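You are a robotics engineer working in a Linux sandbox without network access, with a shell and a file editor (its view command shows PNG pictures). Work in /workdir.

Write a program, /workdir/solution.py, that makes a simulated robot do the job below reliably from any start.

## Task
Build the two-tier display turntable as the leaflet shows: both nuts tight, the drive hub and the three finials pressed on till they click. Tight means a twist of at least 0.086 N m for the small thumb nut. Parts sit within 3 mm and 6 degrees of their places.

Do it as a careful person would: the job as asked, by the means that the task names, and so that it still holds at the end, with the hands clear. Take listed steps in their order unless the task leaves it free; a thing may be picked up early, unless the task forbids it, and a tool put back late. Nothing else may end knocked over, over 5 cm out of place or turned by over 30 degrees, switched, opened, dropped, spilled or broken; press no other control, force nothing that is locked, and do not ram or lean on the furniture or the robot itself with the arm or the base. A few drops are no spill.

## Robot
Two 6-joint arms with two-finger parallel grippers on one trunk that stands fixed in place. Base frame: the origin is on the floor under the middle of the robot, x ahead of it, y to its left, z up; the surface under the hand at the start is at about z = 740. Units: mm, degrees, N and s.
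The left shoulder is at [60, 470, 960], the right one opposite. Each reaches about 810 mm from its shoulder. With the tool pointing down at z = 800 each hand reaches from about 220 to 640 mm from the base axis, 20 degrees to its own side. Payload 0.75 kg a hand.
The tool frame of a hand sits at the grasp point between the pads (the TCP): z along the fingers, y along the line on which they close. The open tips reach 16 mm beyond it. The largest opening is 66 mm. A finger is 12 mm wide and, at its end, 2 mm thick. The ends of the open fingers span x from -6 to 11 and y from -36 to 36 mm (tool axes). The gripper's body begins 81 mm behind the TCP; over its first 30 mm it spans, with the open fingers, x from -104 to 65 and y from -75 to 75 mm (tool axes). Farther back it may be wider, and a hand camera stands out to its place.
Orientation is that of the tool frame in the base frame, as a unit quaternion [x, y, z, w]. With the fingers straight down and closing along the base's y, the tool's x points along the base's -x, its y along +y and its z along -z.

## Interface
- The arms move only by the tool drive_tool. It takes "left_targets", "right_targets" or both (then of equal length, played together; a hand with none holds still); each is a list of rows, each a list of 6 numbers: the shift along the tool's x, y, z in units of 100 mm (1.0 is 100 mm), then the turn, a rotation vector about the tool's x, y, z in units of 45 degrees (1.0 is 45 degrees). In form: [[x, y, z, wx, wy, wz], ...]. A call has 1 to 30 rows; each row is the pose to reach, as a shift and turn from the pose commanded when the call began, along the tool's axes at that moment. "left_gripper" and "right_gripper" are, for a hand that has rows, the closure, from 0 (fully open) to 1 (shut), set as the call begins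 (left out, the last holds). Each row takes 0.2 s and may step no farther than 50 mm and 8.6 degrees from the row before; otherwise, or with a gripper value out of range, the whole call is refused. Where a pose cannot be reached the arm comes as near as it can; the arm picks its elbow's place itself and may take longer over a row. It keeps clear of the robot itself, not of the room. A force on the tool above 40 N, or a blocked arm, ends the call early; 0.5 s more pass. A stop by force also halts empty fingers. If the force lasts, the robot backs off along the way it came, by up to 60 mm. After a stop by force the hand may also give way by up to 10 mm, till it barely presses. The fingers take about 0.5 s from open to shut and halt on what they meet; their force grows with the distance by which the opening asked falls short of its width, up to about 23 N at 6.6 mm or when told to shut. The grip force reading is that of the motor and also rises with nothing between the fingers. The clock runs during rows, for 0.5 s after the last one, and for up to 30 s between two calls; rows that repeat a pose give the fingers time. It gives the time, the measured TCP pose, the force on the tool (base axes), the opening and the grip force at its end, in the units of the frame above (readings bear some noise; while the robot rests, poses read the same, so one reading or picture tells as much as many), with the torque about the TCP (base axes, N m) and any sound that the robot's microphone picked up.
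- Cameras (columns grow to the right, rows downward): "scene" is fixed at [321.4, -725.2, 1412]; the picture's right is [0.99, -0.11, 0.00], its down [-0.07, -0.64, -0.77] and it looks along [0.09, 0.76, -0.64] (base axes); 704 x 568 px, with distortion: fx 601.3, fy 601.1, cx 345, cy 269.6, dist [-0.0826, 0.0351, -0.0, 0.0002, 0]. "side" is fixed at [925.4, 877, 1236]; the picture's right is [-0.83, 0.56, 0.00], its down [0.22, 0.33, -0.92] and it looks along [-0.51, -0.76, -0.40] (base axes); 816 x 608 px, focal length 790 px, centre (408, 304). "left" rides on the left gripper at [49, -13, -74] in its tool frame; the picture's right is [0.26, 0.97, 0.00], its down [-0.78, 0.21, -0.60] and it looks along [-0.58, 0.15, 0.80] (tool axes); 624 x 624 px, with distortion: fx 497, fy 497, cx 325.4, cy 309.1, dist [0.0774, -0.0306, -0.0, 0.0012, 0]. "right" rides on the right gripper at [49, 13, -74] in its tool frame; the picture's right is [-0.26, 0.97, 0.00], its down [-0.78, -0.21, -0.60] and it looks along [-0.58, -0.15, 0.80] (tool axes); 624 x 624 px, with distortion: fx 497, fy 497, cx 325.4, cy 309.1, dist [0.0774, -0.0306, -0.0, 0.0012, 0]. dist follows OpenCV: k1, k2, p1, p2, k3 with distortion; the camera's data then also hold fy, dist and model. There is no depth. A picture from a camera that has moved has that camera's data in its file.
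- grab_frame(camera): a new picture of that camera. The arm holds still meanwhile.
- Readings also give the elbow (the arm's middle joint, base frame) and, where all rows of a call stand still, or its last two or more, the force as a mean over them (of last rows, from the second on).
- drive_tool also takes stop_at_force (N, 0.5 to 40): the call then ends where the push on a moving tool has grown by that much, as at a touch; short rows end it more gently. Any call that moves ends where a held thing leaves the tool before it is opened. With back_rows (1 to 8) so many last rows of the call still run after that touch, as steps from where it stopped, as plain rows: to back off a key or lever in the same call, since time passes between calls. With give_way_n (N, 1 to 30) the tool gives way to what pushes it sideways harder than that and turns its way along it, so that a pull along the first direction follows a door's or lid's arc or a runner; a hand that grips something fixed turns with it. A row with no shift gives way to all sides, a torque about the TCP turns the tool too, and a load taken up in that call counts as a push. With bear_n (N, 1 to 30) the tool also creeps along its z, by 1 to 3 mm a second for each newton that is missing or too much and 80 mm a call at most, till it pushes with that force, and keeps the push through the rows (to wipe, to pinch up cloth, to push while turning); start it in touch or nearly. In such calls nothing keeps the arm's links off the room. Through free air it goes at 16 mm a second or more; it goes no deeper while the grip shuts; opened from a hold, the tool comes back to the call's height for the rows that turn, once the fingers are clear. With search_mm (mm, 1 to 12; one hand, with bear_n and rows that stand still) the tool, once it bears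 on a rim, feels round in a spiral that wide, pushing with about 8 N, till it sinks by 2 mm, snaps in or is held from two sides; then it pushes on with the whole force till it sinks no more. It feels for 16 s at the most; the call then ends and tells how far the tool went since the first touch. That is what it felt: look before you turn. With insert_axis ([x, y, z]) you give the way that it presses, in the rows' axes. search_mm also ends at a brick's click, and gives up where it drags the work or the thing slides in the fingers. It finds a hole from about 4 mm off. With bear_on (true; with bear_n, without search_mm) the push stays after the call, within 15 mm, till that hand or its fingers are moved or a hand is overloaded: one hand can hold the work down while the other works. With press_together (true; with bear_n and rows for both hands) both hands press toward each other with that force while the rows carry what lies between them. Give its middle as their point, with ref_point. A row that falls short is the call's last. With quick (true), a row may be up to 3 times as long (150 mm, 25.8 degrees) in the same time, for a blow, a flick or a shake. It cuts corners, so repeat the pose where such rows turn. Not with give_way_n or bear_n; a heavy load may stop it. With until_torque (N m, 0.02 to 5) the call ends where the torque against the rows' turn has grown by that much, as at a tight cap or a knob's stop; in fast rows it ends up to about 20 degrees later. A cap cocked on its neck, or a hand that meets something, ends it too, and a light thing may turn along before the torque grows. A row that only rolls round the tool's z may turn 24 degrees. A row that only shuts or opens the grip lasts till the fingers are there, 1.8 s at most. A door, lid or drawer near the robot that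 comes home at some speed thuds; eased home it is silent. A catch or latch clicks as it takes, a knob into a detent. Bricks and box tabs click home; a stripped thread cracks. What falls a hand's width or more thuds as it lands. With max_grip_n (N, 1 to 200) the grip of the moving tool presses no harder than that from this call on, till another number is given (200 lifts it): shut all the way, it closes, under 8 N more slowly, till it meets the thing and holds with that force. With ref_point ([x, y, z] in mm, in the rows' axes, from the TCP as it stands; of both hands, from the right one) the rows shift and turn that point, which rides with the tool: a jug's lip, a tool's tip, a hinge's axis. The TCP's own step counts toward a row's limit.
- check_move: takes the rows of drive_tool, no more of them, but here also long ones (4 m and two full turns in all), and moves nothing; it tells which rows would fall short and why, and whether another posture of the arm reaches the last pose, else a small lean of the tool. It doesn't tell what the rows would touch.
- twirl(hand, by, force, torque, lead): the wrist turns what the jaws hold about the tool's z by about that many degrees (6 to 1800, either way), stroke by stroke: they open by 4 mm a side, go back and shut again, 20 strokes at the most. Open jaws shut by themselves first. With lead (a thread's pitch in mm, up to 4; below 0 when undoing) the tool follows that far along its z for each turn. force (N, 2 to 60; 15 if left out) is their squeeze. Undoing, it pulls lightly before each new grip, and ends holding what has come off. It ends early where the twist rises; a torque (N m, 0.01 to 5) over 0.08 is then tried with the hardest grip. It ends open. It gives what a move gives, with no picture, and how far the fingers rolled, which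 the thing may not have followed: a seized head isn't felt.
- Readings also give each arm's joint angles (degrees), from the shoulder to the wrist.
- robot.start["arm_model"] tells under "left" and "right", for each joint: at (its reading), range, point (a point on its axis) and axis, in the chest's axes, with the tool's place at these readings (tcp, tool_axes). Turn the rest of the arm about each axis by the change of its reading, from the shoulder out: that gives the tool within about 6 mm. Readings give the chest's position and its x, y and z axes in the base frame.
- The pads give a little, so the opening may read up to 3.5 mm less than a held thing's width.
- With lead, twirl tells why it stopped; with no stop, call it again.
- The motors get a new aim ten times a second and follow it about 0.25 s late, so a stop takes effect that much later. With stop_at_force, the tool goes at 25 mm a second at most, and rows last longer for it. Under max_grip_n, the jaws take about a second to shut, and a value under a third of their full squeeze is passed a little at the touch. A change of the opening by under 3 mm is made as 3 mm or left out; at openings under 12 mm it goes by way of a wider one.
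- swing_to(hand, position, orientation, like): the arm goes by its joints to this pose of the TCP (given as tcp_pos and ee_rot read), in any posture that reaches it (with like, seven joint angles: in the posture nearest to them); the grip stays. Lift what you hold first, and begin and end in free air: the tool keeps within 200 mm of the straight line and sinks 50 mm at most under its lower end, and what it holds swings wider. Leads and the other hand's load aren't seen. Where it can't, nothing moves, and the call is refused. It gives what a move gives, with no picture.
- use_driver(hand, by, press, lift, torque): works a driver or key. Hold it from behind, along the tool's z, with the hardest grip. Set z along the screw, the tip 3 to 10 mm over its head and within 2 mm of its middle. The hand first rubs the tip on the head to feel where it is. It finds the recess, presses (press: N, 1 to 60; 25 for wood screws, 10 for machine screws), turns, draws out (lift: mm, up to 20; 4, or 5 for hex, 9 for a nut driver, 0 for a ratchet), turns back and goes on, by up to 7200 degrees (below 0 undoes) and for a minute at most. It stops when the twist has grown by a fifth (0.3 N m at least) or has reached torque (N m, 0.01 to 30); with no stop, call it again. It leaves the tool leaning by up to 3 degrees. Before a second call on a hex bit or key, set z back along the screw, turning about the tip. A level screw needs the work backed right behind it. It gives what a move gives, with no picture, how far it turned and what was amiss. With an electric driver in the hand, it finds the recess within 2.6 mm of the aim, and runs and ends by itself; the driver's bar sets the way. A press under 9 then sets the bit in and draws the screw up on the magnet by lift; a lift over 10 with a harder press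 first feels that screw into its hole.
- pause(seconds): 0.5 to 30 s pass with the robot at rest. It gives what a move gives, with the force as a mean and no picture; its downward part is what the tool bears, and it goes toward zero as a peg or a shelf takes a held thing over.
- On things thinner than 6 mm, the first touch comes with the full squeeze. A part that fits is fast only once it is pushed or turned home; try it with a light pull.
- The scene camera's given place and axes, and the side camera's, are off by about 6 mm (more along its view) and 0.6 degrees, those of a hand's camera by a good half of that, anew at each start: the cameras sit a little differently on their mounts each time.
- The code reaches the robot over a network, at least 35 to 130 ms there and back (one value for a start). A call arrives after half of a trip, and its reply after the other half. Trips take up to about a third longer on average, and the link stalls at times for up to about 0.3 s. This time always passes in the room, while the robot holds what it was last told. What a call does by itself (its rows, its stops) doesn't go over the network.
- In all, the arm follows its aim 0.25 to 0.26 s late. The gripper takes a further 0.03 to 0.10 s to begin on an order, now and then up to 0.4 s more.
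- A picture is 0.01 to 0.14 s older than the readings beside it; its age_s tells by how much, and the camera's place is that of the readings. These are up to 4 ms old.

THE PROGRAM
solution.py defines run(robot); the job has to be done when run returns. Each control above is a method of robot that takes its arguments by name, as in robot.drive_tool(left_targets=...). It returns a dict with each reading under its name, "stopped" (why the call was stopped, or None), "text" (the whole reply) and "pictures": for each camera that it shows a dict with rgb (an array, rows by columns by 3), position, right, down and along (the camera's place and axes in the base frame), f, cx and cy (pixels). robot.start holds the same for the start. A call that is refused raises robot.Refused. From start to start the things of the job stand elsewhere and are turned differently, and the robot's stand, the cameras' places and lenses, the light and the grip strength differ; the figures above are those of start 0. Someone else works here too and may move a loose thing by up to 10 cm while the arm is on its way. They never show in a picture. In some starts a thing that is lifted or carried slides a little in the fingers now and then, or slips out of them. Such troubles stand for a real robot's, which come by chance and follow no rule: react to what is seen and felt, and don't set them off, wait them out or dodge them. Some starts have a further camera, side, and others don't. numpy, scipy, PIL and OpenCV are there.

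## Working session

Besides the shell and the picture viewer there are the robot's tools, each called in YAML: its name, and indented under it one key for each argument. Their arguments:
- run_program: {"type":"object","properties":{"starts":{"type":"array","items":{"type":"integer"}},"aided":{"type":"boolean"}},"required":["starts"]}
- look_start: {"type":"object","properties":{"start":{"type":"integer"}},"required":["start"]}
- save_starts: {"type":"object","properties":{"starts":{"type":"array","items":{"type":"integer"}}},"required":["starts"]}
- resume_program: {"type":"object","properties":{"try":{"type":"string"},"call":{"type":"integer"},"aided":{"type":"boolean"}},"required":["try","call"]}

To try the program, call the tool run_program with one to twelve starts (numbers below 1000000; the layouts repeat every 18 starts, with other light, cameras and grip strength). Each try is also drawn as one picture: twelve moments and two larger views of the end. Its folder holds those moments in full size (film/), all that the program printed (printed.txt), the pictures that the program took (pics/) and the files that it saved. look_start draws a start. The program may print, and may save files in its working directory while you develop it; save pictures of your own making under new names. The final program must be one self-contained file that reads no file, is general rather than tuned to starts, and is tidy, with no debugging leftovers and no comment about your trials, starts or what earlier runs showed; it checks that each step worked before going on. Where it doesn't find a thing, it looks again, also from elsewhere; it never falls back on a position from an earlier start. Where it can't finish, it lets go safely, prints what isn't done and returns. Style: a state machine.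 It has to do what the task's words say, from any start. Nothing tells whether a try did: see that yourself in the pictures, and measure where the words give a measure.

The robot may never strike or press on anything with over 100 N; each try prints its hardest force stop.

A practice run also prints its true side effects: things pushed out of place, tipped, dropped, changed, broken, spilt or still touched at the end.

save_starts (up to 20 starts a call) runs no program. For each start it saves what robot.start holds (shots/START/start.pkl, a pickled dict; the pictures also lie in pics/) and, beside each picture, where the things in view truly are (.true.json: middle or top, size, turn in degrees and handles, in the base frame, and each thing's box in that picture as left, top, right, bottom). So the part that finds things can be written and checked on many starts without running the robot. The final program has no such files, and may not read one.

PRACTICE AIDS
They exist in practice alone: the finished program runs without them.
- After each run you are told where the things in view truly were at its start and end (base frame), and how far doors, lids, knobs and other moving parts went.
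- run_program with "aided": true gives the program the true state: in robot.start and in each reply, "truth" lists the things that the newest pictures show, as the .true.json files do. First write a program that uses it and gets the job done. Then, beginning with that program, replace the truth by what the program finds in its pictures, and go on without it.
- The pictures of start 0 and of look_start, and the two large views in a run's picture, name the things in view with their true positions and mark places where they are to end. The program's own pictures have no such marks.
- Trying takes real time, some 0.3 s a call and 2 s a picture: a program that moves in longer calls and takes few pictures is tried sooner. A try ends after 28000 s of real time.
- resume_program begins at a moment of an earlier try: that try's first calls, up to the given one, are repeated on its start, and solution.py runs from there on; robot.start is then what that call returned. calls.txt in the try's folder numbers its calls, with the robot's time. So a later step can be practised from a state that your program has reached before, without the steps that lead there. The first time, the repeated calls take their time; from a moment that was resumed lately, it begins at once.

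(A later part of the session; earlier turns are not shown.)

run_program:
  starts: [12,13,14,15,16,17]

```text
start 12: the program ran to its end; ended at 115 s after 62 calls; force stops 0; side effects: none; picture: runs/032_start12/film.png
truly, at the start (base frame, mm): green gear motor middle [530.0, -253.0, 764.0], turned 9.0 degrees; roller bracket middle [361.0, 131.0, 766.0], turned -31.0 degrees; orange roller middle [365.0, 35.0, 762.0], turned 170.0 degrees; roller bracket middle [385.0, 360.0, 766.0], turned 101.0 degrees; orange roller middle [365.0, -23.0, 762.0], turned 170.0 degrees; roller bracket middle [324.0, 421.0, 766.0], turned 123.0 degrees; orange roller middle [365.0, -81.0, 762.0], turned 170.0 degrees; roller bracket middle [516.0, 329.0, 766.0], turned -91.0 degrees; orange roller middle [365.0, -139.0, 762.0], turned 170.0 degrees; black platter middle [527.0, 544.0, 766.0], turned -19.0 degrees; pillar middle [505.0, 40.0, 788.0], turned -90.0 degrees; pillar middle [505.0, -10.0, 788.0], turned -90.0 degrees; pillar middle [505.0, -60.0, 788.0], turned -90.0 degrees; white upper tier middle [595.0, -120.0, 771.0], turned -90.0 degrees; small thumb nut middle [579.0, 41.0, 755.0], turned -40.0 degrees; small thumb nut middle [659.0, 168.0, 755.0], turned -170.0 degrees
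truly, at the end (base frame, mm): green gear motor middle [530.0, -253.0, 764.0], turned 9.0 degrees; roller bracket middle [361.0, 131.0, 766.0], turned -31.0 degrees; orange roller middle [365.0, 35.0, 762.0], turned 170.0 degrees; roller bracket middle [385.0, 360.0, 766.0], turned 101.0 degrees; orange roller middle [365.0, -23.0, 762.0], turned 170.0 degrees; roller bracket middle [324.0, 421.0, 766.0], turned 123.0 degrees; orange roller middle [365.0, -81.0, 762.0], turned 170.0 degrees; roller bracket middle [516.0, 329.0, 766.0], turned -91.0 degrees; orange roller middle [365.0, -139.0, 762.0], turned 170.0 degrees; black platter middle [527.0, 544.0, 766.0], turned -19.0 degrees; pillar middle [505.0, 40.0, 788.0], turned -90.0 degrees; pillar middle [505.0, -10.0, 788.0], turned -90.0 degrees; pillar middle [505.0, -60.0, 788.0], turned -90.0 degrees; white upper tier middle [595.0, -120.0, 771.0], turned -90.0 degrees; small thumb nut middle [579.0, 41.0, 755.0], turned -40.0 degrees; small thumb nut middle [659.0, 168.0, 755.0], turned -170.0 degrees

start 13: the program ran to its end; ended at 102 s after 63 calls; force stops 0; side effects: none; picture: runs/032_start13/film.png
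truly, at the start (base frame, mm): green gear motor middle [612.0, 81.0, 767.0], turned -90.0 degrees; roller bracket middle [377.0, 301.0, 766.0], turned -170.0 degrees; orange roller middle [415.0, 85.0, 762.0], turned 175.0 degrees; roller bracket middle [648.0, 400.0, 766.0], turned -172.0 degrees; orange roller middle [415.0, 27.0, 762.0], turned 175.0 degrees; roller bracket middle [377.0, 237.0, 766.0], turned -121.0 degrees; orange roller middle [415.0, -31.0, 762.0], turned 175.0 degrees; roller bracket middle [369.0, 379.0, 766.0], turned -21.0 degrees; orange roller middle [415.0, -89.0, 762.0], turned 175.0 degrees; black platter middle [573.0, 604.0, 766.0], turned 127.0 degrees; pillar middle [555.0, 90.0, 788.0], turned -90.0 degrees; pillar middle [555.0, 40.0, 788.0], turned -90.0 degrees; pillar middle [555.0, -10.0, 788.0], turned -90.0 degrees; white upper tier middle [645.0, -70.0, 771.0], turned -90.0 degrees; small thumb nut middle [699.0, 301.0, 755.0], turned 156.0 degrees; small thumb nut middle [558.0, -187.0, 755.0], turned 54.0 degrees
truly, at the end (base frame, mm): green gear motor middle [612.0, 81.0, 767.0], turned -90.0 degrees; roller bracket middle [377.0, 301.0, 766.0], turned -170.0 degrees; orange roller middle [415.0, 85.0, 762.0], turned 175.0 degrees; roller bracket middle [648.0, 400.0, 766.0], turned -172.0 degrees; orange roller middle [415.0, 27.0, 762.0], turned 175.0 degrees; roller bracket middle [377.0, 237.0, 766.0], turned -121.0 degrees; orange roller middle [415.0, -31.0, 762.0], turned 175.0 degrees; roller bracket middle [369.0, 379.0, 766.0], turned -21.0 degrees; orange roller middle [415.0, -89.0, 762.0], turned 175.0 degrees; black platter middle [573.0, 604.0, 766.0], turned 127.0 degrees; pillar middle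 [555.0, 90.0, 788.0], turned -90.0 degrees; pillar middle [555.0, 40.0, 788.0], turned -90.0 degrees; pillar middle [555.0, -10.0, 788.0], turned -90.0 degrees; white upper tier middle [645.0, -70.0, 771.0], turned -90.0 degrees; small thumb nut middle [699.0, 301.0, 755.0], turned 156.0 degrees; small thumb nut middle [558.0, -187.0, 755.0], turned 54.0 degrees

start 14: the program ran to its end; ended at 107 s after 62 calls; force stops 0; side effects: none; picture: runs/032_start14/film.png
truly, at the start (base frame, mm): green gear motor middle [650.0, 128.0, 767.0], turned 127.0 degrees; roller bracket middle [439.0, 139.0, 766.0], turned -97.0 degrees; orange roller middle [365.0, 135.0, 762.0], turned 166.0 degrees; roller bracket middle [660.0, 382.0, 766.0], turned 75.0 degrees; orange roller middle [365.0, 77.0, 762.0], turned 166.0 degrees; roller bracket middle [311.0, 672.0, 766.0], turned 171.0 degrees; orange roller middle [365.0, 19.0, 762.0], turned 166.0 degrees; roller bracket middle [313.0, 582.0, 766.0], turned -64.0 degrees; orange roller middle [365.0, -39.0, 762.0], turned 166.0 degrees; black platter middle [550.0, 535.0, 771.0], turned -94.0 degrees; pillar middle [505.0, 140.0, 788.0], turned -90.0 degrees; pillar middle [505.0, 90.0, 788.0], turned -90.0 degrees; pillar middle [505.0, 40.0, 788.0], turned -90.0 degrees; white upper tier middle [595.0, -20.0, 771.0], turned -90.0 degrees; small thumb nut middle [292.0, 153.0, 755.0], turned 102.0 degrees; small thumb nut middle [331.0, 116.0, 755.0], turned 176.0 degrees
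truly, at the end (base frame, mm): green gear motor middle [650.0, 128.0, 767.0], turned 127.0 degrees; roller bracket middle [439.0, 139.0, 766.0], turned -97.0 degrees; orange roller middle [365.0, 135.0, 762.0], turned 166.0 degrees; roller bracket middle [660.0, 382.0, 766.0], turned 75.0 degrees; orange roller middle [365.0, 77.0, 762.0], turned 166.0 degrees; roller bracket middle [311.0, 672.0, 766.0], turned 171.0 degrees; orange roller middle [365.0, 19.0, 762.0], turned 166.0 degrees; roller bracket middle [313.0, 582.0, 766.0], turned -64.0 degrees; orange roller middle [365.0, -39.0, 762.0], turned 166.0 degrees; black platter middle [550.0, 535.0, 771.0], turned -94.0 degrees; pillar middle [505.0, 140.0, 788.0], turned -90.0 degrees; pillar middle [505.0, 90.0, 788.0], turned -90.0 degrees; pillar middle [505.0, 40.0, 788.0], turned -90.0 degrees; white upper tier middle [595.0, -20.0, 771.0], turned -90.0 degrees; small thumb nut middle [292.0, 153.0, 755.0], turned 102.0 degrees; small thumb nut middle [331.0, 116.0, 755.0], turned 176.0 degrees

start 15: the program ran to its end; ended at 118 s after 64 calls; force stops 0; side effects: none; picture: runs/032_start15/film.png
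truly, at the start (base frame, mm): green gear motor middle [648.0, 285.0, 767.0], turned 76.0 degrees; roller bracket middle [620.0, 201.0, 766.0], turned 159.0 degrees; orange roller middle [365.0, 35.0, 762.0], turned 177.0 degrees; roller bracket middle [477.0, 570.0, 766.0], turned -96.0 degrees; orange roller middle [365.0, -23.0, 762.0], turned 177.0 degrees; roller bracket middle [353.0, 254.0, 766.0], turned 11.0 degrees; orange roller middle [365.0, -81.0, 762.0], turned 177.0 degrees; roller bracket middle [288.0, 488.0, 766.0], turned -96.0 degrees; orange roller middle [365.0, -139.0, 762.0], turned 177.0 degrees; black platter middle [530.0, 435.0, 771.0], turned -90.0 degrees; pillar middle [505.0, 40.0, 788.0], turned -90.0 degrees; pillar middle [505.0, -10.0, 788.0], turned -90.0 degrees; pillar middle [505.0, -60.0, 788.0], turned -90.0 degrees; white upper tier middle [595.0, -120.0, 771.0], turned -90.0 degrees; small thumb nut middle [641.0, 151.0, 755.0], turned -70.0 degrees; small thumb nut middle [376.0, -177.0, 755.0], turned 77.0 degrees
truly, at the end (base frame, mm): green gear motor middle [648.0, 285.0, 767.0], turned 76.0 degrees; roller bracket middle [620.0, 201.0, 766.0], turned 159.0 degrees; orange roller middle [365.0, 35.0, 762.0], turned 177.0 degrees; roller bracket middle [477.0, 570.0, 766.0], turned -96.0 degrees; orange roller middle [365.0, -23.0, 762.0], turned 177.0 degrees; roller bracket middle [353.0, 254.0, 766.0], turned 11.0 degrees; orange roller middle [365.0, -81.0, 762.0], turned 177.0 degrees; roller bracket middle [288.0, 488.0, 766.0], turned -96.0 degrees; orange roller middle [365.0, -139.0, 762.0], turned 177.0 degrees; black platter middle [530.0, 435.0, 771.0], turned -90.0 degrees; pillar middle [505.0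, 40.0, 788.0], turned -90.0 degrees; pillar middle [505.0, -10.0, 788.0], turned -90.0 degrees; pillar middle [505.0, -60.0, 788.0], turned -90.0 degrees; white upper tier middle [595.0, -120.0, 771.0], turned -90.0 degrees; small thumb nut middle [641.0, 151.0, 755.0], turned -70.0 degrees; small thumb nut middle [376.0, -177.0, 755.0], turned 77.0 degrees

start 16: the program ran to its end; ended at 119 s after 64 calls; force stops 0; side effects: none; picture: runs/032_start16/film.png
truly, at the start (base frame, mm): green gear motor middle [523.0, -259.0, 762.0], turned -82.0 degrees; roller bracket middle [344.0, 513.0, 766.0], turned 169.0 degrees; orange roller middle [365.0, 35.0, 762.0], turned 175.0 degrees; roller bracket middle [429.0, 335.0, 766.0], turned -178.0 degrees; orange roller middle [365.0, -23.0, 762.0], turned 175.0 degrees; roller bracket middle [473.0, 318.0, 766.0], turned 49.0 degrees; orange roller middle [365.0, -81.0, 762.0], turned 175.0 degrees; roller bracket middle [320.0, 334.0, 766.0], turned 101.0 degrees; orange roller middle [365.0, -139.0, 762.0], turned 175.0 degrees; black platter middle [528.0, 524.0, 767.0], turned -111.0 degrees; pillar middle [505.0, 40.0, 788.0], turned -90.0 degrees; pillar middle [505.0, -10.0, 788.0], turned -90.0 degrees; pillar middle [505.0, -60.0, 788.0], turned -90.0 degrees; white upper tier middle [595.0, -120.0, 771.0], turned -90.0 degrees; small thumb nut middle [328.0, 233.0, 755.0], turned -22.0 degrees; small thumb nut middle [475.0, 57.0, 755.0], turned -83.0 degrees
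truly, at the end (base frame, mm): green gear motor middle [523.0, -259.0, 762.0], turned -82.0 degrees; roller bracket middle [344.0, 513.0, 766.0], turned 169.0 degrees; orange roller middle [365.0, 35.0, 762.0], turned 175.0 degrees; roller bracket middle [429.0, 335.0, 766.0], turned -178.0 degrees; orange roller middle [365.0, -23.0, 762.0], turned 175.0 degrees; roller bracket middle [473.0, 318.0, 766.0], turned 49.0 degrees; orange roller middle [365.0, -81.0, 762.0], turned 175.0 degrees; roller bracket middle [320.0, 334.0, 766.0], turned 101.0 degrees; orange roller middle [365.0, -139.0, 762.0], turned 175.0 degrees; black platter middle [528.0, 524.0, 767.0], turned -111.0 degrees; pillar middle [505.0, 40.0, 788.0], turned -90.0 degrees; pillar middle [505.0, -10.0, 788.0], turned -90.0 degrees; pillar middle [505.0, -60.0, 788.0], turned -90.0 degrees; white upper tier middle [595.0, -120.0, 771.0], turned -90.0 degrees; small thumb nut middle [328.0, 233.0, 755.0], turned -22.0 degrees; small thumb nut middle [475.0, 57.0, 755.0], turned -83.0 degrees

start 17: the program ran to its end; ended at 109 s after 63 calls; force stops 0; side effects: none; picture: runs/032_start17/film.png
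truly, at the start (base frame, mm): green gear motor middle [435.0, -130.0, 767.0], turned 15.0 degrees; roller bracket middle [336.0, 449.0, 766.0], turned -171.0 degrees; orange roller middle [365.0, 135.0, 762.0], turned -155.0 degrees; roller bracket middle [299.0, 232.0, 766.0], turned -119.0 degrees; orange roller middle [365.0, 77.0, 762.0], turned -154.0 degrees; roller bracket middle [492.0, 413.0, 766.0], turned -73.0 degrees; orange roller middle [365.0, 19.0, 762.0], turned -154.0 degrees; roller bracket middle [331.0, 660.0, 766.0], turned -72.0 degrees; orange roller middle [365.0, -39.0, 762.0], turned -154.0 degrees; black platter middle [530.0, 606.0, 769.0], turned 109.0 degrees; pillar middle [505.0, 140.0, 788.0], turned -90.0 degrees; pillar middle [505.0, 90.0, 788.0], turned -90.0 degrees; pillar middle [505.0, 40.0, 788.0], turned -90.0 degrees; white upper tier middle [595.0, -20.0, 771.0], turned -90.0 degrees; small thumb nut middle [314.0, -35.0, 755.0], turned -122.0 degrees; small thumb nut middle [617.0, -112.0, 755.0], turned -66.0 degrees
truly, at the end (base frame, mm): green gear motor middle [435.0, -130.0, 767.0], turned 15.0 degrees; roller bracket middle [336.0, 449.0, 766.0], turned -171.0 degrees; orange roller middle [365.0, 135.0, 762.0], turned -155.0 degrees; roller bracket middle [299.0, 232.0, 766.0], turned -119.0 degrees; orange roller middle [365.0, 77.0, 762.0], turned -154.0 degrees; roller bracket middle [492.0, 413.0, 766.0], turned -73.0 degrees; orange roller middle [365.0, 19.0, 762.0], turned -154.0 degrees; roller bracket middle [331.0, 660.0, 766.0], turned -72.0 degrees; orange roller middle [365.0, -39.0, 762.0], turned -154.0 degrees; black platter middle [530.0, 606.0, 769.0], turned 109.0 degrees; pillar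 middle [505.0, 140.0, 788.0], turned -90.0 degrees; pillar middle [505.0, 90.0, 788.0], turned -90.0 degrees; pillar middle [505.0, 40.0, 788.0], turned -90.0 degrees; white upper tier middle [595.0, -20.0, 771.0], turned -90.0 degrees; small thumb nut middle [314.0, -35.0, 755.0], turned -122.0 degrees; small thumb nut middle [617.0, -112.0, 755.0], turned -66.0 degrees
```

```bash
cd /workdir && ls && wc -l src/*.py dev/*.py | tail -60 && ls runs | tr '\n' ' '
```

```text
bak
dev
pics
runs
shots
solution.py
src
start0
   283 src/d_parts.py
    69 src/devlog.py
    72 src/e_chain.py
   260 src/f_arm.py
   174 src/g_world.py
   190 src/h_find.py
   153 src/i_spot.py
   256 src/j_scene.py
   150 src/k_plan.py
   101 src/l_work.py
   398 src/m_job.py
    14 dev/an1.py
     9 dev/an10.py
    25 dev/an11.py
     9 dev/an12.py
    25 dev/an13.py
    17 dev/an2.py
    13 dev/an3.py
    36 dev/an4.py
    16 dev/an5.py
    11 dev/an6.py
    17 dev/an7.py
    21 dev/an8.py
    17 dev/an9.py
    51 dev/base.py
    13 dev/c2.py
    26 dev/cal1.py
    11 dev/cam.py
    68 dev/d.py
     4 dev/ed.py
    63 dev/fing.py
    27 dev/fing2.py
     5 dev/full.py
     9 dev/h1.py
    10 dev/h2.py
    12 dev/head.py
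    17 dev/k1.py
    25 dev/k2.py
    70 dev/kin.py
    15 dev/mont.py
     9 dev/n1.py
    13 dev/n2.py
     7 dev/n3.py
    15 dev/n4.py
    17 dev/p1.py
    93 dev/parts.py
    10 dev/pm.py
    36 dev/q1.py
    26 dev/s1.py
     9 dev/s2.py
     6 dev/sol_dev.py
     6 dev/survey.py
    29 dev/t.py
    17 dev/tr.py
     5 dev/v1.py
    10 dev/v2.py
    12 dev/v3.py
    13 dev/v4.py
    16 dev/v5.py
  3632 total
026_start1 026_start5 026_start8 027_start8 028_start8 029_start8 030_start2 030_start4 030_start7 030_start8 031_start0 031_start10 031_start11 031_start3 031_start6 031_start9 032_start12 032_start13 032_start14 032_start15 032_start16 032_start17 
```

```bash
cd /workdir && cat src/a_geom.py src/d_parts.py
```

```text
from copy import copy
from functools import lru_cache
from itertools import product

import cv2
import numpy as np
from scipy.optimize import least_squares, linear_sum_assignment
from scipy.spatial import ConvexHull, KDTree
from scipy.spatial.transform import Rotation
from devlog import log, keep, trace, checkpoint, show  # dev

# ---------------------------------------------------------------------------
# Poses are 4 x 4 matrices. Lengths are in mm, angles in degrees.
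# ---------------------------------------------------------------------------

UP = np.array([0.0, 0.0, 1.0])


def unit(v):
    v = np.asarray(v, float)
    return v / np.maximum(np.linalg.norm(v, axis=-1, keepdims=True), 1e-12)


def norm(v):
    return float(np.linalg.norm(v))


def wrap(angle, period=360.0):
    return (angle + period / 2) % period - period / 2


def heading(v):
    return float(np.degrees(np.arctan2(v[1], v[0])))


def angle_between(a, b):
    return float(np.degrees(np.arccos(np.clip(unit(a) @ unit(b), -1, 1))))


def shift(x=0.0, y=0.0, z=0.0):
    pose = np.eye(4)
    pose[:3, 3] = x, y, z
    return pose


def turn(vector):
    """The pose that turns by a rotation vector."""
    pose = np.eye(4)
    pose[:3, :3] = cv2.Rodrigues(np.radians(np.array(vector, float)))[0]
    return pose


def axis_turn(i, angle):
    c, s = np.cos(np.radians(angle)), np.sin(np.radians(angle))
    j, k = (i + 1) % 3, (i + 2) % 3
    pose = np.zeros(np.shape(angle) + (4, 4))
    pose[..., j, j], pose[..., j, k], pose[..., k, j], pose[..., k, k] = c, -s, s, c
    pose[..., i, i] = pose[..., 3, 3] = 1
    return pose


def rx(angle):
    return axis_turn(0, angle)


def ry(angle):
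    return axis_turn(1, angle)


def rz(angle):
    return axis_turn(2, angle)


def inv(pose):
    return np.linalg.inv(pose)


def apply(pose, points):
    return np.asarray(points, float) @ pose[:3, :3].T + pose[:3, 3]


def to_pose(twist):
    pose = turn(twist[3:6])
    pose[:3, 3] = twist[:3]
    return pose


def to_twist(pose):
    return np.concatenate([pose[..., :3, 3], Rotation.from_matrix(pose[..., :3, :3]).as_rotvec(degrees=True)], -1)


def placed(pose, position):
    """The same orientation at another position."""
    out = pose.copy()
    out[:3, 3] = position
    return out


def flattened(pose):
    """A pose without its height and its tilt."""
    return shift(*pose[:2, 3]) @ rz(heading(pose[:, 0]))


def swing(a, b):
    """The least turn that takes direction a to direction b."""
    axis = np.cross(unit(a), unit(b))
    if norm(axis) < 1e-9:
        axis = np.cross(unit(a), [0.6, 0.8, 0.01])
    return turn(unit(axis) * angle_between(a, b))
from c_view import *  # dev

# ---------------------------------------------------------------------------
# The kit: the shape of each part, how it can lie, and how it can be held
# ---------------------------------------------------------------------------

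TABLE_TOP = 740.0
PLATE = 11.5
MOTOR_AT, STUD_SPAN, STUD_TOP = -14.05, 28.85, 30.15
SOCKET_RADIUS, PILLAR_RADIUS = 68.1, 52.15
TOOL_DOWN = np.diag([-1.0, 1.0, -1.0, 1.0])
TIP = np.array([2.6, 0.0, 16.0])


def polar(r, angle):
    return r * np.cos(np.radians(angle)), r * np.sin(np.radians(angle))


def base_shape():
    s, outline = Shape(2.5), []
    for k in range(4):
        corner = rz(90 * k) @ shift(82.7, 82.7)
        s.circle(12.3, 0, corner, 0, 90)
        s.line(*apply(rz(90 * k), [(95, -82.7, 0), (95, 82.7, 0)]))
        outline += [apply(corner, (*polar(12.3, a), 0))[:2] for a in (0, 30, 60, 90)]
    s.prism(outline, -PLATE, 0, edges=False)
    wall = [(0, 0), (0, 6.73), (4, 7.93), (4, 0), (1.2, 7.93)]
    for k in range(4):
        for i, (a, b) in enumerate([(12.4, 9.4), (9.4, 12.4)] * 2):
            at = rz(45 + 90 * k) @ shift(SOCKET_RADIUS) @ rz(90 * i)
            s.solid(apply(at, [(a + x, side * (b + x), z) for x, z in wall for side in (-1, 1)]), 'grey')
            for x, z in wall[:4]:
                s.line(*apply(at, [(a + x, -b - x, z), (a + x, b + x, z)]))
            s.line(*apply(at, [(a + 4, b + 4, 0), (a + 4, b + 4, 7.93)]))
    at, angles = shift(0, MOTOR_AT), np.linspace(-52.7, 232.7, 13)
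    for a, b in zip(angles, angles[1:]):
        s.prism([polar(25.85, a), polar(30.9, a), polar(30.9, b), polar(25.85, b)], 0, 7.7, 'grey', at, False)
    for z in (0, 7.7):
        for r in (25.3, 30.9):
            s.circle(r, z, at, angles[0], angles[-1])
        for a in angles[[0, -1]]:
            s.line(*apply(at, [(*polar(25.3, a), z), (*polar(30.9, a), z)]))
    for side in (-1, 1):
        s.lathe([(3.4, 0), (3.4, 18.64)], None, at @ shift(side * STUD_SPAN), [1])
        s.lathe([(2.03, 18.64), (2.03, 28.4), (1.0, STUD_TOP)], None, at @ shift(side * STUD_SPAN), [2])
    return s


def fence_shape():
    s = Shape()
    s.box(-108, 108, -108, 108, -PLATE, 0)
    return s


def motor_shape():
    s = Shape(2)
    s.lathe([(24.67, 0), (24.67, 18.74)], 'green')
    s.lathe([(19.7, 18.74), (19.7, 18.94)], rims=[1])
    ear = [(21, -8.7), (32.45, -5), (33.6, -2.5), (33.6, 2.5), (32.45, 5), (21, 8.7)]
    for at in (rz(0), rz(180)):
        s.circle(2.24, 19, at @ shift(STUD_SPAN))
        s.prism(ear, 18.2, 19, None, at, False)
        for a, b in zip(ear, ear[1:]):
            s.line(*apply(at, [(*a, 19), (*b, 19)]))
    s.lathe([(4.56, 18.74), (4.56, 23.3)], None, shift(0, -MOTOR_AT))
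    s.lathe([(3.03, 23.3), (3.03, 34.1), (2.3, 34.9)], None, shift(0, -MOTOR_AT), [1])
    s.box(-13.57, 13.57, -29.7, -21.5, 0.3, 18.4)
    s.box(-11.8, 11.8, -40.15, -29.7, 3.4, 17.7)
    for side in (-1, 1):
        s.box(side * 3.2, side * 8, -47.1, -40.15, 10.1, 10.9)
    return s


def nut_shape():
    s = Shape(1.0)
    s.lathe([(7.55, 0), (7.55, 11.8)], 'brass')
    for z in (0, 11.8):
        s.circle(2.33, z)
    return s


def hub_shape():
    s = Shape(1.2)
    s.lathe([(14.04, 0), (14.04, 9.35)], 'red')
    s.lathe([(5, 9.35), (5, 13.6), (4, 14.64)], 'red', rims=[0, 2])
    s.circle(3.2, 0)
    for k in range(3):
        rib = [(-3, 9.35), (3, 9.35), (3, 11.3), (0.86, 14.63), (-0.86, 14.63), (-3, 11.3)]
        s.prism(rib, 3, 13.8, 'red', rz(120 * k + 90) @ rx(90))
    return s


def fork_shape(block, slot, top, colour):
    """Two slotted walls that take a roller's axle, which lies along x."""
    s = Shape(1.5)
    if block:
        s.box(-12, 12, -9, 9, 0, block, colour)
    for x in (-12, 6):
        s.box(x, x + 6, -9, 9, block, slot, colour)
        for side in (-1, 1):
            prong = np.array([(2.8, slot), (9, slot), (9, top), (4.8, top), (2.8, top - 2)]) * [side, 1]
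            s.prism(prong, x, x + 6, colour, rz(90) @ rx(90))
    return s


def roller_shape(s, at=np.eye(4)):
    s.lathe([(10.9, -5), (12, -3.9), (12, 3.9), (10.9, 5)], 'orange', at, [0, 3])
    s.lathe([(8.85, -5.1), (8.85, 5.1)], None, at)
    s.lathe([(2.5, -11.6), (2.5, 11.6)], None, at)
    return s


def platter_shape():
    s = Shape(2.5)
    s.lathe([(90, 0), (90, 5)], 'grey')
    s.lathe([(14.9, 5), (14.9, 24.1)], 'grey')
    s.lathe([(19.7, -7), (19.7, 0)], 'grey', rims=[0])
    for k in range(3):
        at = rz(120 * k) @ shift(PILLAR_RADIUS)
        s.lathe([(9, 5), (9, 19.3)], 'grey', at, [1])
        s.circle(4.9, 19.3, at)
    return s


def pillar_shape(s):
    s.lathe([(4.5, 0), (4.5, 13.3)], rims=[0])
    s.lathe([(8, 13.3), (8, 63.6)], rims=[0])
    s.lathe([(8, 63.6), (8, 63.8)], 'grey', rims=[1])
    s.lathe([(3.97, 63.8), (3.97, 75.1), (2.55, 77.75)], 'grey', rims=[0, 2])
    return s


def holder_shape():
    s = Shape(1.5)
    s.lathe([(12.4, 0), (12.4, 13)])
    return s


def cradle_shape():
    return fork_shape(0, 10.85, 18.4, None)


def tier_shape():
    s = Shape(2.5)
    s.lathe([(66, 0), (66, 4.9)], 'grey')
    s.lathe([(16, 4.9), (16, 19.7)], 'grey')
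    for k in range(3):
        s.circle(4.35, 4.9, rz(120 * k) @ shift(PILLAR_RADIUS))
    return s


def finial_shape():
    s = Shape(1.0)
    s.lathe([(8.96, 0), (8.96, 10)], 'brass', rims=[0])
    s.ball(8.96, 10, 'brass')
    s.circle(4, 0)
    return s


def finger_solids(width):
    blade = [(8.38, 0.0, 15.76), (-1.37, -0.14, 15.41), (8.19, 1.56, 16.32), (-1.37, 1.5, 15.61),
             (14.46, 15.62, -15.27), (-21.68, 5.58, -40.1), (-22, 22, -40), (21, 5, -40), (19, 26, -40)]
    root = [(x, y, z) for x, z in ((20, -36), (27.5, -43), (29, -52), (20, -66), (-22, -66), (-24, -40))
            for y in (4, 28)]
    return [(np.array(solid) + [0, width / 2, 0]) * [1, side, 1] for side in (-1, 1) for solid in (blade, root)]


@lru_cache(maxsize=None)
def finger_shape(width):
    s = Shape()
    for k, solid in enumerate(finger_solids(width)):
        s.solid(solid, 'black')
        for a, b in ((0, 1), (1, 5), (2, 4)) if k % 2 == 0 else ():
            s.line(solid[a], solid[b])
    return s.close()


@lru_cache(maxsize=None)
def hand_points(width):
    """Points on the finger tips, on the rest of the fingers, and on the gripper's body and cameras."""
    rings = []
    for s in (0, 0.05, 0.11, 0.18, 0.26, 0.36, 0.48, 0.62, 0.8, 1.0, 1.25):
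        blade = finger_solids(width)[2]
        ring = blade[[0, 2, 3, 1]] * (1 - s) + blade[[7, 8, 6, 5]] * s
        ring[1, 1] += 4 * min(s, max(1 - s, 0))
        ring = np.concatenate([np.linspace(ring[i - 1], ring[i], 2 + int(4 * s), False) for i in range(4)])
        rings.append(np.r_[ring, ring * [1, -1, 1]])
    body = [(x, y, z) for x in (-30, -10, 10, 30) for y in np.arange(-75, 76, 15) for z in (-81, -111)]
    body += [(x, y, z) for x in (-104, -88, -72, -55) for y in (-25, -8, 8, 25) for z in (-81, -130)]
    body += [(x, y, z) for x, z in ((44, -72), (55, -70), (66, -81), (66, -105)) for y in (-21, -7, 7, 21)]
    return np.concatenate(rings[:5]), np.concatenate(rings[5:]), np.array(body, float)


class Grasp:
    """The tool's pose in a part's frame, and the part's width between the fingers."""

    def __init__(self, centre, closing, pitch, depth, width, cost, tip):
        self.pose = shift(*centre) @ rz(closing) @ ry(pitch) @ TOOL_DOWN @ shift(*(depth * UP - tip))
        self.width, self.cost = width, cost

    def clears(self, shape):
        tips, fingers, body = (apply(self.pose, points) for points in hand_points(round(self.width + 2)))
        return shape.clearance(np.r_[tips, fingers]).min() > 0.3 and shape.clearance(body).min() > 6


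def grasps(centre, closings, depths, width, steepest=180, tip=TIP):
    pitches = [p for p in (*range(-45, 46, 5), *range(60, 301, 15)) if abs(wrap(p)) <= steepest]
    return [Grasp(centre, closing, pitch, depth, width, cost, tip)
            for closing in closings for pitch in pitches for cost, depth in enumerate(depths)]


class Kind:
    """One kind of part.

    period is the turn about z that leaves it the same (0: any), and flip is another such turn.
    faint is the least score of a fit that still counts as seeing it.
    """

    def __init__(self, name, shape, colour, period, rests=(), holds=(), flip=None, count=1, mass=0.02):
        self.name, self.shape, self.colour, self.period = name, shape.close(), colour, period
        self.count, self.mass, self.skin = count, mass, np.r_[shape.corners, shape.edges[::3, :3]]
        self.faint = 0.25 if colour == 'grey' else 0.32
        self.grasps = [grasp for grasp in holds if grasp.clears(shape)]
        self.rests = [shift(z=-apply(r, shape.corners)[:, 2].min()) @ r for r in (np.eye(4), *rests)]
        self.flips = [np.eye(4)] + ([] if flip is None else [flip])
        self.symmetries = np.array([f @ rz(a) for f in self.flips for a in np.arange(0, 360, period or 15)])

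    def nearest(self, pose, other):
        """Of the poses that look the same as pose, the one that is turned least from other."""
        options = []
        for flip in self.flips:
            m = (inv(pose @ flip) @ other)[:2, :2]
            angle = heading((m[0, 0] + m[1, 1], m[1, 0] - m[0, 1]))
            options.append(pose @ flip @ rz(angle - wrap(angle, self.period) if self.period else angle))
        return max(options, key=lambda option: (option[:3, :3] * other[:3, :3]).sum())

    def miss(self, pose, goal):
        """How far a pose is from a goal, in mm and in degrees."""
        pose, centre = self.nearest(pose, goal), self.shape.centre
        return norm(apply(pose, centre) - apply(goal, centre)), norm(to_twist(inv(goal) @ pose)[3:])


BASE = Kind('base', base_shape(), None, 360)
FENCE = Kind('fence', fence_shape(), None, 90)
CRADLE = Kind('cradle', cradle_shape(), None, 180)
HOLDER = Kind('holder', holder_shape(), None, 0)
MOTOR = Kind('motor', motor_shape(), 'green', 360, [rx(-162), ry(80), ry(-80), rx(-90)],
             grasps((0, 0, 14), (52, -52, 128, -128), (4, 2), 49.3), mass=0.09)
NUT = Kind('nut', nut_shape(), 'brass', 0, [ry(90)], grasps((0, 0, 5.9), [0], (2.5, 1), 15.1, tip=TIP * [0.3, 1, 1]),
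           flip=shift(z=11.8) @ rx(180), count=2)
HUB = Kind('hub', hub_shape(), 'red', 120, [rx(180), ry(90)],
           grasps((0, 0, 5), range(0, 120, 15), (2.5, 1), 28.1))
BRACKET = Kind('bracket', fork_shape(15.8, 27.4, 35, 'blue'), 'blue', 180, [rx(90), ry(90), rx(180)],
               grasps((0, 0, 18), [90], (5, 2), 24) + grasps((0, 0, 14), [0], (3, 0), 18), count=4)
ROLLER = Kind('roller', roller_shape(Shape()), 'orange', 0, [ry(90), ry(38.5)], grasps((0, 0, 0), [0], (5, 3), 24),
              flip=rx(180), count=4)
PLATTER = Kind('platter', platter_shape(), 'grey', 120, [],
               grasps((0, 0, 13), range(0, 120, 15), (5, 2), 30, 45), mass=0.2)
PILLAR = Kind('pillar', pillar_shape(Shape()), 'grey', 0, [ry(90)], grasps((0, 0, 50), [0], (5,), 16), count=3)
TIER = Kind('tier', tier_shape(), 'grey', 120, [], grasps((0, 0, 11), range(0, 120, 15), (3.5, 1), 32, 45), mass=0.09)
FINIAL = Kind('finial', finial_shape(), 'brass', 0, [ry(90)], grasps((0, 0, 6), [0], (3, 1), 17.9), count=3)
ROLLER.rests, PILLAR.rests = ROLLER.rests[1:], PILLAR.rests[1:]
IN_CRADLE = shift(z=13.35) @ ry(90)
CRADLED = Kind('cradled', roller_shape(cradle_shape(), IN_CRADLE), 'orange', 180)
STANDING = Kind('standing', pillar_shape(holder_shape()), 'grey', 0)

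# Parts that are laid out in a fixture: the fixture, the part's pose in it, and the two of them together.
SEATS = {ROLLER: (CRADLE, IN_CRADLE, CRADLED), PILLAR: (HOLDER, np.eye(4), STANDING)}
SEATED = {together: kind for kind, (_, _, together) in SEATS.items()}

# The leaflet's steps: a kind of part, the kind that it goes on, its places there, and how high above them it enters.
STEPS = [(MOTOR, BASE, [shift(0, MOTOR_AT, 0.5)], 11.5),
         (NUT, BASE, [shift(side * STUD_SPAN, MOTOR_AT, 19.5) for side in (-1, 1)], 10.7),
         (HUB, MOTOR, [shift(0, -MOTOR_AT, 25.4)], 9.5),
         (BRACKET, BASE, [rz(45 + 90 * k) @ shift(SOCKET_RADIUS) for k in range(4)], 8.0),
         (ROLLER, BRACKET, [shift(z=29.9) @ ry(90)], 7.6),
         (PLATTER, HUB, [shift(z=16.0) @ rz(-30)], 5.6),
         (PILLAR, PLATTER, [rz(120 * k) @ shift(PILLAR_RADIUS, 0, 6) for k in range(3)], 13.5),
         (TIER, PLATTER, [shift(z=69.8)], 14.0),
         (FINIAL, TIER, [rz(120 * k) @ shift(PILLAR_RADIUS, 0, 4.9) for k in range(3)], 9.4)]

# How high above its place a part may rest until it is screwed or pressed home.
STANDS_PROUD = {NUT: 7.5, HUB: 4.0, FINIAL: 4.0}
```

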